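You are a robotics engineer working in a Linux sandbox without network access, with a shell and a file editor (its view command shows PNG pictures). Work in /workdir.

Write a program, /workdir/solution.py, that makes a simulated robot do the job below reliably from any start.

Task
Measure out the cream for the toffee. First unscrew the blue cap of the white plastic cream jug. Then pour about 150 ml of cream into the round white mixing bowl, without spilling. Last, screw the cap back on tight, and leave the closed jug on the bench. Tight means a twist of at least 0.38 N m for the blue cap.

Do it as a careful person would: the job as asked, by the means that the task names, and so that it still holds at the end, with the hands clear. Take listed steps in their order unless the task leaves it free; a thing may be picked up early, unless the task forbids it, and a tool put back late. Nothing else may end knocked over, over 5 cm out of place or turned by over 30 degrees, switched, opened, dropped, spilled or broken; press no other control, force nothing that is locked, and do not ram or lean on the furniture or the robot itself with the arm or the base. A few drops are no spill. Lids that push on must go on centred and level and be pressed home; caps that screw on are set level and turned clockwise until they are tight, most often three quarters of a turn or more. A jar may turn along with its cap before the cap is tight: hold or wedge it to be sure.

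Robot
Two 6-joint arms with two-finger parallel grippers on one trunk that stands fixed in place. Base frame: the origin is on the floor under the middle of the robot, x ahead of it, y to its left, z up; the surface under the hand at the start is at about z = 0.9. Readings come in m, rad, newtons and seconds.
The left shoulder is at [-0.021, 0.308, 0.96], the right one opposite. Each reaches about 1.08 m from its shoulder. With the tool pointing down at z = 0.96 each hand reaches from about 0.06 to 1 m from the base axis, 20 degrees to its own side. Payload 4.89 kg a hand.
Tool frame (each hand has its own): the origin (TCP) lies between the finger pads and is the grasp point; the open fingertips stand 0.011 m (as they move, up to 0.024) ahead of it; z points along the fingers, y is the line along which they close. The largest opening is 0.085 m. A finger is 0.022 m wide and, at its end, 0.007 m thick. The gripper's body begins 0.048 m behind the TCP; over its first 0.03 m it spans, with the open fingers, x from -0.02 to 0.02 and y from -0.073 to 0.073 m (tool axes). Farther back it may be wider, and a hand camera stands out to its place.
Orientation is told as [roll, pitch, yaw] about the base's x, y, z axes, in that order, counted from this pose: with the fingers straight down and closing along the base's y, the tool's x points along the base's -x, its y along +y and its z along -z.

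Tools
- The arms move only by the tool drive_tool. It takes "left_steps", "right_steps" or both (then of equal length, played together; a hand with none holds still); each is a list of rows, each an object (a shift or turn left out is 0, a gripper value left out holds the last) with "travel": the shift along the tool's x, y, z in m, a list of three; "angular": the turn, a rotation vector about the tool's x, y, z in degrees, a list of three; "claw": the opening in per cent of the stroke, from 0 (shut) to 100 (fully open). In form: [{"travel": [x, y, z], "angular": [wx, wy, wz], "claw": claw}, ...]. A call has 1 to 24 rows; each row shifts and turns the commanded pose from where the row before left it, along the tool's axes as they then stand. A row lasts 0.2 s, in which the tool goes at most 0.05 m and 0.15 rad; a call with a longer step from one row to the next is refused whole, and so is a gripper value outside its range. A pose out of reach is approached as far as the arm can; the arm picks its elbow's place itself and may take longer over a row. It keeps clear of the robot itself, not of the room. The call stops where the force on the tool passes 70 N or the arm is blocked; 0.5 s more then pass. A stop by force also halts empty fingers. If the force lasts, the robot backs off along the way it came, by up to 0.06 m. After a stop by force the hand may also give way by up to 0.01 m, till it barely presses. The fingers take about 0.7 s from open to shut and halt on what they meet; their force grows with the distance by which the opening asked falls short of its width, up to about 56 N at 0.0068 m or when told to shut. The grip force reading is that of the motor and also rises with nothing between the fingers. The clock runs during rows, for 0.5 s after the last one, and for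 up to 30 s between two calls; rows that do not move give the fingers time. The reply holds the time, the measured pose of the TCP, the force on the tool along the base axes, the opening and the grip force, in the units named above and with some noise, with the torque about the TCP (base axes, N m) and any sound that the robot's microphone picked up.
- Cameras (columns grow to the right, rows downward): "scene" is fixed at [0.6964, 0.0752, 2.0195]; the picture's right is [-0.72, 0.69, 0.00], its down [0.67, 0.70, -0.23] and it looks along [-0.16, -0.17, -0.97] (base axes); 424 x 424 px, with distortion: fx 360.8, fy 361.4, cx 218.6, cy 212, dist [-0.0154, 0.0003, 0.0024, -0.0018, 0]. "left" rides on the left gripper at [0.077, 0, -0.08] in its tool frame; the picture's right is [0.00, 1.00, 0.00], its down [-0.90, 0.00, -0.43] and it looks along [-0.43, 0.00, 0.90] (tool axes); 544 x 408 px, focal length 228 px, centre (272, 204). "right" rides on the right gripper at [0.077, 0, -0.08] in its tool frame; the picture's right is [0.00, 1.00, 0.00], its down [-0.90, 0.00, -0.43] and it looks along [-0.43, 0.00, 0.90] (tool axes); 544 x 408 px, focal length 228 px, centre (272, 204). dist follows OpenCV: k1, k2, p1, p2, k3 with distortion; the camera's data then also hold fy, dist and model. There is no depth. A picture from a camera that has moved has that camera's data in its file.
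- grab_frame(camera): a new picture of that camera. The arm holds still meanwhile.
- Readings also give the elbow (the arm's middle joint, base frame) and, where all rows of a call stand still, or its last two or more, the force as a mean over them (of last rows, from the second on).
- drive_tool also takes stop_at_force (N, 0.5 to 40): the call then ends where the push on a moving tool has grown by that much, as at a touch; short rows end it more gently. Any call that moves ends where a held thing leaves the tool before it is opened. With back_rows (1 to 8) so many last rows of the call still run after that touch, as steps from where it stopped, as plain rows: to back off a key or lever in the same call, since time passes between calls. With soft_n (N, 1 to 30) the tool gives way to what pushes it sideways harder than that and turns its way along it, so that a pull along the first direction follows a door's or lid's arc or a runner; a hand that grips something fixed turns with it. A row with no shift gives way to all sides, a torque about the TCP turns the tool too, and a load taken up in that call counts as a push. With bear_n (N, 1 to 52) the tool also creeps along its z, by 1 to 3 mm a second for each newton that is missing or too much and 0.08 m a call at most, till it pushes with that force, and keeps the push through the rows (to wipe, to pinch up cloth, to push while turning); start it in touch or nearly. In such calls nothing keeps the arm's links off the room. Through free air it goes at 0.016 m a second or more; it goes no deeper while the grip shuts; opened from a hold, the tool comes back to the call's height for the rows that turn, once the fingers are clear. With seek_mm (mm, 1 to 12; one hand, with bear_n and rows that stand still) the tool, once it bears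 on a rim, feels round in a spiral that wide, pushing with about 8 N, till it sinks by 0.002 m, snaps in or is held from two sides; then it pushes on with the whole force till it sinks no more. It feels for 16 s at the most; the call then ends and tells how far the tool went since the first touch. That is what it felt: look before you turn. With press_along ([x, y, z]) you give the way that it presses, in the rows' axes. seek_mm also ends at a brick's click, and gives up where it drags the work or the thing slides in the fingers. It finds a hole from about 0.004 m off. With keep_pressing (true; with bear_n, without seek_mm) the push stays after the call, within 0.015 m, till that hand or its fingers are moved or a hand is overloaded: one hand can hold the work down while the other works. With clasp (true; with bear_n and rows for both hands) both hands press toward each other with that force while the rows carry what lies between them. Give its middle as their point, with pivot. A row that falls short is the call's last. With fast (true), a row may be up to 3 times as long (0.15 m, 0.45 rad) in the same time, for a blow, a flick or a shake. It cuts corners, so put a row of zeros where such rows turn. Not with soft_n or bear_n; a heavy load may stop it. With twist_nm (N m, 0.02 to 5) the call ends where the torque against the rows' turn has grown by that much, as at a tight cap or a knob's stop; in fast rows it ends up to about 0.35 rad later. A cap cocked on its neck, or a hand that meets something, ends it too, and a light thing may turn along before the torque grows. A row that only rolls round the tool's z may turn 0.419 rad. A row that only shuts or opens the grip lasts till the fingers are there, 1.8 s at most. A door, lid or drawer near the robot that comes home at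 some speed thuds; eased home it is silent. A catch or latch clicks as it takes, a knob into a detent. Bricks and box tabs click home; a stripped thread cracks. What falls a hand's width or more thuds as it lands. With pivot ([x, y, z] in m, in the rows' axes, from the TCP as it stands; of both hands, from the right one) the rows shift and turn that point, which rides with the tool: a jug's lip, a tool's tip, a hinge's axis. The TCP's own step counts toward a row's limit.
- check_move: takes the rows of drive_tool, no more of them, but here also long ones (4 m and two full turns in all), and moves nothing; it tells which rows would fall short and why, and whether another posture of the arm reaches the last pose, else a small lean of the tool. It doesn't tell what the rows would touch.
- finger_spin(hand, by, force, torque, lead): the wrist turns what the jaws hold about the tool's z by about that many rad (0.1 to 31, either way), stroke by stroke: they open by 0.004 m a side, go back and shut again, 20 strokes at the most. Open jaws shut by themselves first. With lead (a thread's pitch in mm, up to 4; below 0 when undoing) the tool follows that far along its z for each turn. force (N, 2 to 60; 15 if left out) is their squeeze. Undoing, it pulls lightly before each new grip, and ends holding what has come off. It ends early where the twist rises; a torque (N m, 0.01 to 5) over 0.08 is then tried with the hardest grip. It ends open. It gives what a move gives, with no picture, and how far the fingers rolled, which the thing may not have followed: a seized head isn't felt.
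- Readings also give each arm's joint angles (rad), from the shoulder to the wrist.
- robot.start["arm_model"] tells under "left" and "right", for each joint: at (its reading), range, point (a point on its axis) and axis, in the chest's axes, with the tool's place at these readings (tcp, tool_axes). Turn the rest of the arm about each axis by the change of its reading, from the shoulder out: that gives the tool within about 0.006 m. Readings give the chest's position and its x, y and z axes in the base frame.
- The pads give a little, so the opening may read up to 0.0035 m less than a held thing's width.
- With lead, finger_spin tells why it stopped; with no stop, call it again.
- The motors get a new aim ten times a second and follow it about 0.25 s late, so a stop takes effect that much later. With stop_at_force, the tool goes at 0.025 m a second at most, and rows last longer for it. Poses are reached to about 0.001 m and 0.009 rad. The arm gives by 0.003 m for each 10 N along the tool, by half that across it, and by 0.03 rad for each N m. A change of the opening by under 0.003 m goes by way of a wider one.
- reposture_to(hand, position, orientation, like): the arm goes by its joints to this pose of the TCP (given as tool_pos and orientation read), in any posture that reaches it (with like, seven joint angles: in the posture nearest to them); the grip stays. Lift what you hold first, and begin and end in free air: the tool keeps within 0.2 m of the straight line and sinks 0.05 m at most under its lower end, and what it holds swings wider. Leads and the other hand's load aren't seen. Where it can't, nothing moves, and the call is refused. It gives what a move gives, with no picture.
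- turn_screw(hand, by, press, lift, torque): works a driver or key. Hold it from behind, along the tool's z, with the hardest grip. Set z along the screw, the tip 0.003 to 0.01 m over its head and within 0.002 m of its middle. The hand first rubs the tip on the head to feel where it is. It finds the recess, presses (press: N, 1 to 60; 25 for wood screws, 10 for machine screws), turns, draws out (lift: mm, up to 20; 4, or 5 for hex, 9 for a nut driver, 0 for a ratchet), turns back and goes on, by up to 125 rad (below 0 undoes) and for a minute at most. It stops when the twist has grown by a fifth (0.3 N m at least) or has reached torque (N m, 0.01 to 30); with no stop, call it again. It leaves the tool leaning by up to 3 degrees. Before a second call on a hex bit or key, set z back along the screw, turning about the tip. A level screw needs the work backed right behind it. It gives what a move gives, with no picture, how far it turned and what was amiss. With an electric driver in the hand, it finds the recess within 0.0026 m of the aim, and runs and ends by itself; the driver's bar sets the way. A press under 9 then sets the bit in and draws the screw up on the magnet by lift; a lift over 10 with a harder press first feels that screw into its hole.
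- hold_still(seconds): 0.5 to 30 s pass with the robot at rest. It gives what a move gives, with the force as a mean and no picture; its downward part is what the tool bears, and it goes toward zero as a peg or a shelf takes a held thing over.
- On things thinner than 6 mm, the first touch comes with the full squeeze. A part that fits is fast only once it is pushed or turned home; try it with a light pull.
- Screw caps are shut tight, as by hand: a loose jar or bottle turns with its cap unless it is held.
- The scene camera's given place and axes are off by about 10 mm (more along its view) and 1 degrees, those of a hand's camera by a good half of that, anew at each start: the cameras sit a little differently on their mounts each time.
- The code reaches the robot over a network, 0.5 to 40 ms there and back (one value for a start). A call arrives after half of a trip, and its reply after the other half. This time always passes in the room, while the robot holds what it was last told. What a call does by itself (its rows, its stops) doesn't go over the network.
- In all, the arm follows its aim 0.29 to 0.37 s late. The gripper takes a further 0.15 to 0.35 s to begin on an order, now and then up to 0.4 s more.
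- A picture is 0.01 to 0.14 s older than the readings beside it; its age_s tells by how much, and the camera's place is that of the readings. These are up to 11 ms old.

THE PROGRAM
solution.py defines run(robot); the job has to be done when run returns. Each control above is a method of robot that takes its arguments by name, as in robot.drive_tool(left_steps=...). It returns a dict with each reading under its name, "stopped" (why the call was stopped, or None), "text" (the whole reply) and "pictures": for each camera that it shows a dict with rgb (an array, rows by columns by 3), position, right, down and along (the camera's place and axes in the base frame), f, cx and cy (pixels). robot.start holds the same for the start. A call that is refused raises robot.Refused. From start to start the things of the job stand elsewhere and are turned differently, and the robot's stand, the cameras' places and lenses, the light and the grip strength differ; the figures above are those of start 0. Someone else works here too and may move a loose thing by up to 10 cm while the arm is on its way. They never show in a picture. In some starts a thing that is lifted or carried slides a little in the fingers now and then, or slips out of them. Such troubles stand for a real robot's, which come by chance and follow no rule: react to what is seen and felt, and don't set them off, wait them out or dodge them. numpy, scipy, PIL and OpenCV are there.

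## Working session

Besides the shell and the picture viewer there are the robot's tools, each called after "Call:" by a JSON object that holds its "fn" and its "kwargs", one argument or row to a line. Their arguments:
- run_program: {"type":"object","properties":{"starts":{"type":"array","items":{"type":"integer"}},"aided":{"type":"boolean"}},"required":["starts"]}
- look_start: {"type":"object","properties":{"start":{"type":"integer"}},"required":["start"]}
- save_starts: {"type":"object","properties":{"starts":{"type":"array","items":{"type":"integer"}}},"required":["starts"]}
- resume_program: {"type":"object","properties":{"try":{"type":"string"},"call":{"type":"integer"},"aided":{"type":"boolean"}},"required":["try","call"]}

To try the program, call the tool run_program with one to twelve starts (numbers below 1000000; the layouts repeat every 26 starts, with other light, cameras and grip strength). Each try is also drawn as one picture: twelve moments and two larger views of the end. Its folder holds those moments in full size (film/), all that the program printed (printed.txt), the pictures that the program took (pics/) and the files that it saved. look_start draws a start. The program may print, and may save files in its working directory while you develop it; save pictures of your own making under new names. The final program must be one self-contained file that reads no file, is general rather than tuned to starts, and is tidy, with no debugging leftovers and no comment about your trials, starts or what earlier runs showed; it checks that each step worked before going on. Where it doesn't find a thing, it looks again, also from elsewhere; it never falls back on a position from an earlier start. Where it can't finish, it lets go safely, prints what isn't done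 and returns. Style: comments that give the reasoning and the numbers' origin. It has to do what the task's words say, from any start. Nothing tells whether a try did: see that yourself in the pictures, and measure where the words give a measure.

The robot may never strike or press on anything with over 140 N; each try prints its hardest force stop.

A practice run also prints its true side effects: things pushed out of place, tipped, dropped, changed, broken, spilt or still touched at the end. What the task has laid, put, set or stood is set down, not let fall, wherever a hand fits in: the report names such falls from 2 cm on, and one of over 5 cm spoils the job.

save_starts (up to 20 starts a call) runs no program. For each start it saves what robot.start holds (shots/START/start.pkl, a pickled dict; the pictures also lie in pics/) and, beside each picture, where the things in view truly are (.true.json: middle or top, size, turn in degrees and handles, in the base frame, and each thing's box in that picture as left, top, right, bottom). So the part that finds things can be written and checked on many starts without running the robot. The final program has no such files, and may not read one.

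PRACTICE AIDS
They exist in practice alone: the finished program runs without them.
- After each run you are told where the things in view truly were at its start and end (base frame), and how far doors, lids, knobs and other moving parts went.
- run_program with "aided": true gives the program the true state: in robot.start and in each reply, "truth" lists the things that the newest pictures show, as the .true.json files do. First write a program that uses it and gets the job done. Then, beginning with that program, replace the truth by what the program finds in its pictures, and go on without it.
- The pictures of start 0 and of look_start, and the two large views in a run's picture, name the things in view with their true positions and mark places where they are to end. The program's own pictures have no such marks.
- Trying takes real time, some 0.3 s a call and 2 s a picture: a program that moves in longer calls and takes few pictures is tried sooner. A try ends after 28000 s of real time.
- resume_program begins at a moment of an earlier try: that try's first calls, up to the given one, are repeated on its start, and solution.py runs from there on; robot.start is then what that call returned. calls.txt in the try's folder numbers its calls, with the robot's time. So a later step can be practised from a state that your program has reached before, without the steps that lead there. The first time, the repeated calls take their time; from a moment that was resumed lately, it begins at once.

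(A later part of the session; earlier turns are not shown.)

```bash
cd /workdir; sed -n 860,1290p solution.py
```

```text
                return
        raise Trouble("the cameras don't agree on the bowl")

    def park(self, hand, lookout=0, others_way=None):
        *offset, yaw, lean = LOOKOUTS[hand][lookout]
        self.hands.wait_near(hand, self.room.origin + offset, tool_axes(yaw, lean), others_way)

    def search(self, name, spot):
        """Apply `spot` to pictures from one place after another till it finds the thing."""
        found = spot(self.hands.view("scene"))
        for hand, lookout in (("right", 0), ("right", 1), ("right", 2), ("left", 1), ("left", 0)):
            if found is not None:
                break
            self.park(hand, lookout)
            found = spot(self.hands.view("scene"))
            if found is None:
                found = spot(self.hands.view(hand))
        if found is None:
            raise Lost(f"the {name} is not to be seen")
        return found

    def spot_cap(self, view, heights, misfit=0.1):
        """The cap's middle, if it shows at one of these heights.

        In full view it misfits by less than 0.06, the label's blue band by about 0.2 and more.
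        """
        fits = [fit_cap(view, patch, z) for patch in blue_patches(view) for z in heights]
        fits = [fit for fit in fits if fit[2] < misfit and self.room.on_bench(fit[0])]
        return min(fits, key=lambda fit: fit[2])[0] if fits else None

    def spot_jug(self, view):
        """The jug's place and yaw: by its cap, or, while it is open, by its outline anywhere on the free bench."""
        if self.capped:
            cap = self.spot_cap(view, [CAP_ON_JUG], 0.16)
            fits = [] if cap is None else [fit_jug(view, cap, 0.012, True)]
        else:
            cells = [cell for cell in self.room.origin + lattice(0.6, 0.1) if self.room.is_free(cell, 0.0)]
            fits = [fit_jug(view, cell, 0.05, False) for cell in cells]
            fits = [fit for fit in fits if self.room.is_free(fit[0], 0.02)]
        best = max(fits, key=lambda fit: fit[2], default=(None, None, 0))
        return best[:2] if best[2] > JUG_SCORE else None

    def find_jug(self):
        if self.place is None:
            self.place, self.yaw = self.search("jug", self.spot_jug)
            self.room.jug = self.place

    def check_jug(self, hand, yaw=None, leeway=0.035):
        """Measure the jug from close by, to 2 mm, and see that nobody has moved it away."""
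        view = self.hands.view(hand)
        near = self.spot_cap(view, [CAP_ON_JUG], 0.16) if self.capped else self.place
        if near is not None:
            place, yaw, score = fit_jug(view, near, 0.008 if self.capped else leeway, self.capped, yaw)
            if self.capped:
                place = at_height(near, BENCH_Z)
            if score > (0.33 if self.capped else JUG_SCORE) and np.linalg.norm(place - self.place) < leeway:
                self.place, self.yaw, self.room.jug = place, yaw, place
                return
        raise Trouble("the jug is not where it was")

    def look_at_bowl(self):
        return track_bowl([self.hands.view(camera) for camera in CAMERAS], self.room.bowl)

    def check_bowl(self):
        """Find the bowl again, while the jug is not in front of it."""
        shift, votes = self.look_at_bowl()
        if votes < 0.6:
            raise Trouble("the bowl is not to be seen")
        self.room.bowl = self.room.bowl + shift

    def measure_cap(self, held):
        """The middle and the lean of the cap before the right hand's camera."""
        view = self.hands.view("right")
        # The glossy pads mirror a held cap, so its outline is no good to the left and right.
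        arcs = abs(COMPASS[:, 1]) >= (0.55 if held else 0)
        fits = [fit_cap(view, patch[arcs], level=not held) for patch in blue_patches(view)]
        fits = [fit for fit in fits if np.linalg.norm(fit[0] - self.hands.pose("right")[0]) < (0.04 if held else 0.12)]
        middle, lean, misfit = min(fits, key=lambda fit: fit[2], default=(None, None, 1))
        if misfit > 0.1:
            raise Trouble("the cap is not to be seen")
        return middle, lean

    def holds(self, hand, width):
        return abs(self.hands.width(hand) - width) < 0.007

    # ------------------------------------------------------------ handling the jug

    def carry_way(self, share):
        """Points on the way of the jug's top to the work spot: first away from the scale, then along it."""
        share = share[:, None]
        shift = self.room.origin + WORK_SPOT - self.place
        return at_height(self.place, TOP_GRIP_Z) + shift * np.hstack([share ** 2, 1 - (1 - share) ** 2, share])

    def plan_carry(self):
        """A grip on the jug's top: hand, yaw from the handle, lean, the turn it can give the jug, joint angles.

        By the shelf or the rack only a leaning hand fits, and the whole turn may take a second grip.
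        """
        needed = wrap(WORK_YAW - self.yaw)
        yaws = self.yaw + np.radians(np.arange(0, 360, 15))
        yaw, lean, part = (a.reshape(-1, 1) for a in np.meshgrid(yaws, np.radians([0, 20, 35, 50, 65]), [1, 0.5, 0]))
        share, back = np.array([0, *np.linspace(0, 1, 7), 1]), np.array([0.08] + [0] * 7 + [0.08])
        axes = tool_axes(yaw + part * needed * share, lean)
        tcps = self.carry_way(share) - back[:, None] * axes[..., 2]
        plans = []
        # A cap that is loose or off belongs in the right hand, which leaves the open jug to the left.
        for hand in ("right", "left") if self.screwed else ("right",) if self.capped else ("left",):
            joints = self.hands.arms[hand].joints(tcps, axes)
            gap = self.hands.clearance(hand, joints, with_jug=False, with_other=False).min(1)
            gap[abs(np.diff(joints, axis=1)).max((1, 2)) > 2] = -1      # the wrist would pass its end
            # In order of weight: room to spare, getting done with one grip, the right hand, an upright
            # hand, and, as the open neck isn't round like the cap, a grip across its flat sides.
            askew = 0 if self.capped else abs(np.sin(2 * (yaw - self.yaw)))
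            cost = (1000 * (gap < 0.008) + 100 * np.maximum(0.03 - gap, 0) + 0.5 * (hand == "left")
                    + (0.6 * (1 - part) * abs(needed) + 0.5 * lean + 0.3 * askew)[:, 0]
                    + 0.05 * np.nan_to_num(abs(joints[:, 0] - self.hands.joints(hand))).max(1))
            for other_hand, vain in self.vain_grips:
                cost += (other_hand == hand) * (abs(joints[:, 1] - vain).max(1) < 0.3)
            i = cost.argmin()
            plans.append((cost[i], hand, yaw[i, 0] - self.yaw, lean[i, 0], part[i, 0] * needed, joints[i]))
        if min(plans)[0] > 1000:
            raise Trouble("there is no room to take hold of the jug")
        return min(plans)[1:]

    def carry_jug(self):
        """Take the jug by its top toward the work spot, unless a close look calls for a new plan."""
        hands = self.hands
        hand, across, lean, spin, joints = self.plan_carry()
        self.vain_grips.append((hand, joints[1]))
        self.park(OTHER[hand], others_way=joints)
        axes = tool_axes(self.yaw + across, lean)
        hands.travel(hand, at_height(self.place, TOP_GRIP_Z) - 0.08 * axes[:, 2], axes)
        planned_for = self.place
        self.check_jug(hand, self.yaw, FAR_SIGHT_ERROR)
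        if np.linalg.norm(self.place - planned_for) > 0.03:
            return
        if not self.capped:
            axes = tool_axes(self.yaw + across, lean)
        top = at_height(self.place, TOP_GRIP_Z)
        self.reach(hand, top, axes, 0.045 * axes[:, 2])
        self.take(hand, CAP_WIDTH if self.capped else NECK_WIDTH)
        lift = 0.02 * UP        # low over the bench, but with room to slide a little in the fingers
        hands.move(hand, top + lift, pace=0.2)
        if not hands.bears(hand):
            self.capped = self.screwed
            raise Trouble("the jug did not come up with the hand")
        # Should it slide down till it meets the bench, the move ends there rather than drag it over.
        share = np.linspace(0, 1, 40)
        way = self.carry_way(share) + lift, turn(share[:, None] * spin * UP) @ axes
        hands.follow(hand, way, pace=0.7, stop_at_force=4)
        self.yaw = wrap(self.yaw + turn_vector(hands.pose(hand)[1] @ axes.T)[2])
        self.set_down(hand, TOP_GRIP_Z - CREAM_Z)
        tcp, axes = hands.pose(hand)
        self.place = self.room.jug = at_height(tcp, BENCH_Z)
        hands.move(hand, tcp - 0.08 * axes[:, 2])
        self.vain_grips.clear()

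    def reach(self, hand, tcp, axes, approach):
        """Bring open fingers round a thing, feeling for a touch over the last stretch."""
        self.hands.move(hand, tcp - approach, axes)
        if self.hands.move(hand, tcp, axes, stop_at_force=3):
            self.hands.move(hand, tcp - approach, axes, pace=0.2)
            raise Trouble(f"the {hand} hand met something on its way in")
        self.hands.settle(hand, tcp, axes)

    def take(self, hand, width):
        self.hands.grip(hand, 0)
        if not self.holds(hand, width):
            raise Trouble(f"the {hand} hand shut to {self.hands.width(hand):.3f} m instead of {width} m")

    def set_down(self, hand, hang):
        """Stand the jug on the bench and let go. Its centre of mass is `hang` under the TCP."""
        hands = self.hands
        weights, torques = zip(*[(hands.weigh(hand, 0.5), hands.reading[hand + "_wrist_torque"]) for _ in range(4)])
        weight = float(np.mean(weights))
        # A jug that has turned in the fingers pulls at the wrist like a pendulum; that tells its lean.
        tcp, axes = hands.pose(hand)
        lean = np.clip(at_height(np.mean(torques, 0), 0) / (weight * hang), -0.25, 0.25)
        if np.linalg.norm(lean) > 0.02:
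            hands.move(hand, tcp, turn(lean) @ axes)
        if not hands.move(hand, tcp - 0.08 * UP, pace=0.07, stop_at_force=0.75 * weight):
            raise Trouble("the bench was not felt under the jug")
        hands.grip(hand, 100)

    def at_work_spot(self):
        return np.linalg.norm(self.place - self.room.origin - WORK_SPOT) < 0.035 and abs(self.yaw - WORK_YAW) < 0.25

    def hold_jug(self, for_cap=True):
        """Get the jug to the work spot and into the left hand; for work on the cap, with the right hand over it."""
        if self.holds("left", WAIST_WIDTH):
            return
        self.find_jug()
        for _ in range(5):
            if self.at_work_spot():
                if np.linalg.norm(self.hands.pose("left")[0] - at_height(self.place, HOVER_Z)) < 0.12:
                    self.park("left")
                if for_cap:
                    self.hands.travel("right", at_height(self.place, HOVER_Z), OVER_JUG)
                else:
                    self.park("right")
                self.check_jug("right", leeway=FAR_SIGHT_ERROR)
                if self.at_work_spot():
                    break
            self.carry_jug()
        else:
            raise Trouble("the jug could not be brought to the work spot")
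        self.hands.travel("left", self.place + WAIST - 0.11 * heading(self.yaw), tool_axes(self.yaw, WAIST_LEAN))
        self.check_jug("right", self.yaw)
        self.reach("left", self.place + WAIST, tool_axes(self.yaw, WAIST_LEAN), 0.065 * heading(self.yaw))
        self.take("left", WAIST_WIDTH)
        self.check_jug("right", self.yaw)

    # ------------------------------------------------------------ handling the cap

    def reach_cap(self, middle):
        self.reach("right", middle + (TOP_GRIP_Z + 0.002 - self.tight_z) * UP, OVER_JUG, -0.025 * UP)

    def spin_cap(self, **how):
        """Turn the cap on the jug till finger_spin stops; gives why, and how far the fingers rolled."""
        rolled = 0.0
        for _ in range(3):
            stop = self.hands.call("finger_spin", hand="right", **how)
            rolled += self.hands.reading.get("fingers rolled", 0.0)
            if stop:
                break
        return stop, rolled

    def seat_cap(self):
        """Set the held cap level on the neck, and let go of it."""
        hands = self.hands
        middle, lean = self.measure_cap(held=True)
        tcp, axes = hands.pose("right")
        # The picture tells the lean to about 0.05 rad; more than that is a cap that turned in the fingers.
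        righting = turn(-lean) if np.linalg.norm(lean) > 0.07 else np.eye(3)
        # If it has slid up the pads, a fingertip would land on the handle first. Beside the neck's flat
        # sides the fingers can go 0.016 m deeper.
        if middle[2] > tcp[2] - 0.005:
            righting = turn(np.pi / 2 * UP) @ righting
        # Started in its thread, the cap sits 0.003 m higher than tight; caught on the rim, 0.011 m or more.
        seated, axes = at_height(self.place, CAP_ON_JUG + 0.003) + righting @ (tcp - middle), righting @ axes
        hands.settle("right", seated + 0.02 * UP, axes)
        hands.move("right", seated - 0.008 * UP, axes, pace=0.04, stop_at_force=4)
        for _ in range(3):      # it may sink in two stages, off the rim and then off the thread
            if hands.pose("right")[0][2] > seated[2] + 0.002:
                hands.drive("right", [{}] * 3, bear_n=8, seek_mm=6)
        if not -0.008 < hands.pose("right")[0][2] - seated[2] < 0.003:
            raise Trouble("the cap did not find the neck")
        hands.grip("right", 100)
        self.capped = True
        hands.move("right", at_height(self.place, HOVER_Z), OVER_JUG)
        self.check_jug("right", self.yaw)

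    def over_bench(self, *points):
        """Take the right hand over the roomiest of these points on the bench; gives its axes and its way out."""
        hands = self.hands
        yaw, lean = (np.radians(a.ravel()) for a in np.meshgrid(np.arange(-165, 180, 15), [0, 15, 30]))
        axes = tool_axes(yaw, lean)
        gaps = np.min([[hands.room_at("right", at_height(point, BENCH_Z + z), axes) for point in points]
                       for z in (0.05, 0.1)], 0)
        cost = 0.02 * lean - 0.001 * np.cos(yaw) - np.minimum(gaps, 0.025)
        for i, j in zip(*np.unravel_index(np.argsort(cost, None)[:6], cost.shape)):
            over = at_height(points[i], BENCH_Z + 0.1)
            for back in (0.2 * UP, 0.12 * UP, 0.1 * axes[j, :, 2], 0 * UP):     # beside the jug, come in straight
                way_in = straight((over + back, axes[j]), (over, axes[j]), 8)
                if hands.room_at("right", *way_in).min() > 0.01 and hands.route("right", over + back, axes[j]):
                    hands.travel("right", over + back, axes[j])
                    hands.move("right", over, axes[j])
                    return axes[j], over + back
        raise Trouble("the right hand can't get down to the bench")

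    def fetch_cap(self):
        """If the cap has left the hand, look for it; pick it up unless it has dropped back on the neck."""
        hands = self.hands
        if self.capped or self.holds("right", CAP_WIDTH):
            return
        self.stand_back()
        cap = self.search("cap", lambda view: self.spot_cap(view, [CAP_ON_BENCH, CAP_ON_JUG]))
        self.capped = cap[2] > BENCH_Z + JUG_HEIGHT / 2
        if self.capped:
            return
        self.find_jug()
        axes, way_out = self.over_bench(cap)
        cap = self.spot_cap(hands.view("right"), [CAP_ON_BENCH])
        if cap is None or np.linalg.norm((cap - hands.pose("right")[0])[:2]) > 0.04:
            raise Trouble("the cap is not where it was")
        # The fingertips run 0.024 m ahead of the TCP as they shut.
        self.reach("right", at_height(cap, BENCH_Z + 0.025), axes, -0.02 * UP)
        self.take("right", CAP_WIDTH)
        hands.move("right", at_height(cap, BENCH_Z + 0.1))
        hands.move("right", way_out)
        hands.wait_near("right", self.room.origin + CAP_WAITS, OVER_JUG)

    def lay_cap_down(self):
        """If the right hand holds the cap, put it on the bench."""
        if self.capped or not self.holds("right", CAP_WIDTH):
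            return
        self.stand_back()
        with suppress(Lost):
            self.find_jug()
        spots = self.room.origin + WORK_SPOT + circle(0.16, 12)[0]
        self.over_bench(*[spot for spot in spots if self.room.is_free(spot, 0.06)])
        self.hands.move("right", self.hands.pose("right")[0] - 0.1 * UP, pace=0.1, stop_at_force=4)
        self.hands.grip("right", 100)

    # ------------------------------------------------------------ the steps

    def unscrew(self):
        hands = self.hands
        if not self.capped:
            return
        self.hold_jug()
        middle, _ = self.measure_cap(held=False)
        self.tight_z = self.tight_z or middle[2]
        self.reach_cap(middle)
        # A loose cap is only lifted off: turned back any further, it would take the jug along.
        if not (self.screwed and "come off" in self.spin_cap(by=-12, force=50, torque=1.5, lead=-3)[0]):
            self.take("right", CAP_WIDTH)
        tcp = hands.pose("right")[0]
        self.capped = self.screwed = False
        if hands.move("right", tcp + 0.02 * UP, pace=0.03, stop_at_force=20):
            self.capped = self.screwed = True
            raise Trouble("the cap still hangs on its thread")
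        hands.move("right", at_height(tcp, HOVER_Z))
        hands.wait_near("right", self.room.origin + CAP_WAITS, OVER_JUG)

    def pour(self):
        hands = self.hands
        if self.poured:
            return
        self.fetch_cap()
        self.unscrew()
        self.hold_jug(for_cap=False)
        if not self.holds("right", CAP_WIDTH):
            raise Trouble("the cap has left the hand")
        pourer = Pourer(hands, self.place, self.yaw)
        try:
            hands.weigh("left", 0.5)
            self.gauge = self.gauge or Gauge(hands, 30)
            self.check_bowl()
            # On the way the cream stays 12 degrees under the lip, more than a slide in the fingers makes.
            pourer.go_to_bowl(self.gauge.brim() - 12)
            if self.look_at_bowl()[0].any():    # it seems to have been pushed meanwhile: go back for a clear look
                pourer.come_back()
                self.check_bowl()
                pourer.go_to_bowl(self.gauge.brim() - 12)
            pourer.tip(11)
            pourer.measure_out(self.gauge)
            self.poured = True
        finally:
            pourer.come_back()
            # The jug has turned in the pads; let go, it stands plumb again for the cap.
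            self.set_down("left", BENCH_Z + WAIST[2] - CREAM_Z)
            hands.move("left", hands.pose("left")[0] - 0.11 * heading(self.yaw), pace=0.3)

    def screw_on(self):
        hands = self.hands
        if self.seatings == 3:      # so the cap lies badly in the fingers: take it anew
            self.seatings = 0
            self.lay_cap_down()
        self.fetch_cap()
        self.hold_jug()
        if not self.capped:
            self.seatings += 1
            self.seat_cap()
            self.seatings = 0
        self.reach_cap(self.check_seat(0.007))
        self.screwed = True
        # Half as much again as the 0.38 N m asked for: the wrist's reading is good to 0.02 N m.
        stop, rolled = self.spin_cap(by=14, force=30, torque=0.6, lead=3)
        if "rose to the torque" not in stop:
            raise Trouble(f"the cap did not come tight: {stop}")
        hands.grip("right", 100)
        hands.move("right", at_height(self.place, HOVER_Z))
        hands.travel("right", at_height(self.place, HOVER_Z), OVER_JUG)
        self.check_jug("right")
        # A cocked cap is tight as well, but early and high. Three quarters of a turn sink it by 0.003 m.
        self.check_seat(0.003 if rolled > np.pi else 0.0015)

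    def check_seat(self, allowance):
        """The cap's middle. If it sits higher than at first by more than the allowance, take it off again."""
        middle, _ = self.measure_cap(held=False)
        if middle[2] > self.tight_z + allowance:
            self.unscrew()
            raise Trouble("the cap went on crooked")
        return middle

    def stand_back(self):
        """Let go of the jug and take both hands out of the way; a cap that is off stays in the hand."""
        if self.room is None:
            return
        self.place = None
        for hand in ("right", "left"):
            if self.hands.width(hand) < 0.08 and (hand == "left" or self.capped or not self.holds(hand, CAP_WIDTH)):
                self.hands.grip(hand, 100)
        for hand in ("right", "left"):
            self.hands.rise(hand, BENCH_Z + JUG_HEIGHT + 0.04)
            self.park(hand)

    def attempt(self, step, tries=12):
        """Run a step; after any trouble stand back and go at it afresh. Tells whether it was done."""
        vain_searches = 0
        for again in range(tries):
            try:
                if again:
                    self.stand_back()
                step()
                return True
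            except Trouble as trouble:
                print(f"{step.__name__}: {trouble}")
                vain_searches += isinstance(trouble, Lost)
                if vain_searches == 3:
                    break
        return False


def run(robot):
    job = Job(robot)
    opened = job.attempt(job.survey) and job.attempt(job.unscrew)
    if opened:
        job.attempt(job.pour)
    closed = opened and job.attempt(job.screw_on)       # an opened jug is closed even if nothing was poured
    job.attempt(job.lay_cap_down, tries=3)
    clear = job.attempt(job.stand_back, tries=2)
    amount = job.gauge.amount() if job.gauge else 0.0
    for done, step in ((opened, "unscrewing the cap"), (job.poured and abs(amount - WANTED_ML) < 20, "pouring 150 ml"),
                       (closed, "screwing the cap on tight"), (clear, "taking the hands clear")):
        if not done:
            print("Not done:", step)
    print(f"Poured {amount:.0f} ml of cream, by weight.")
```

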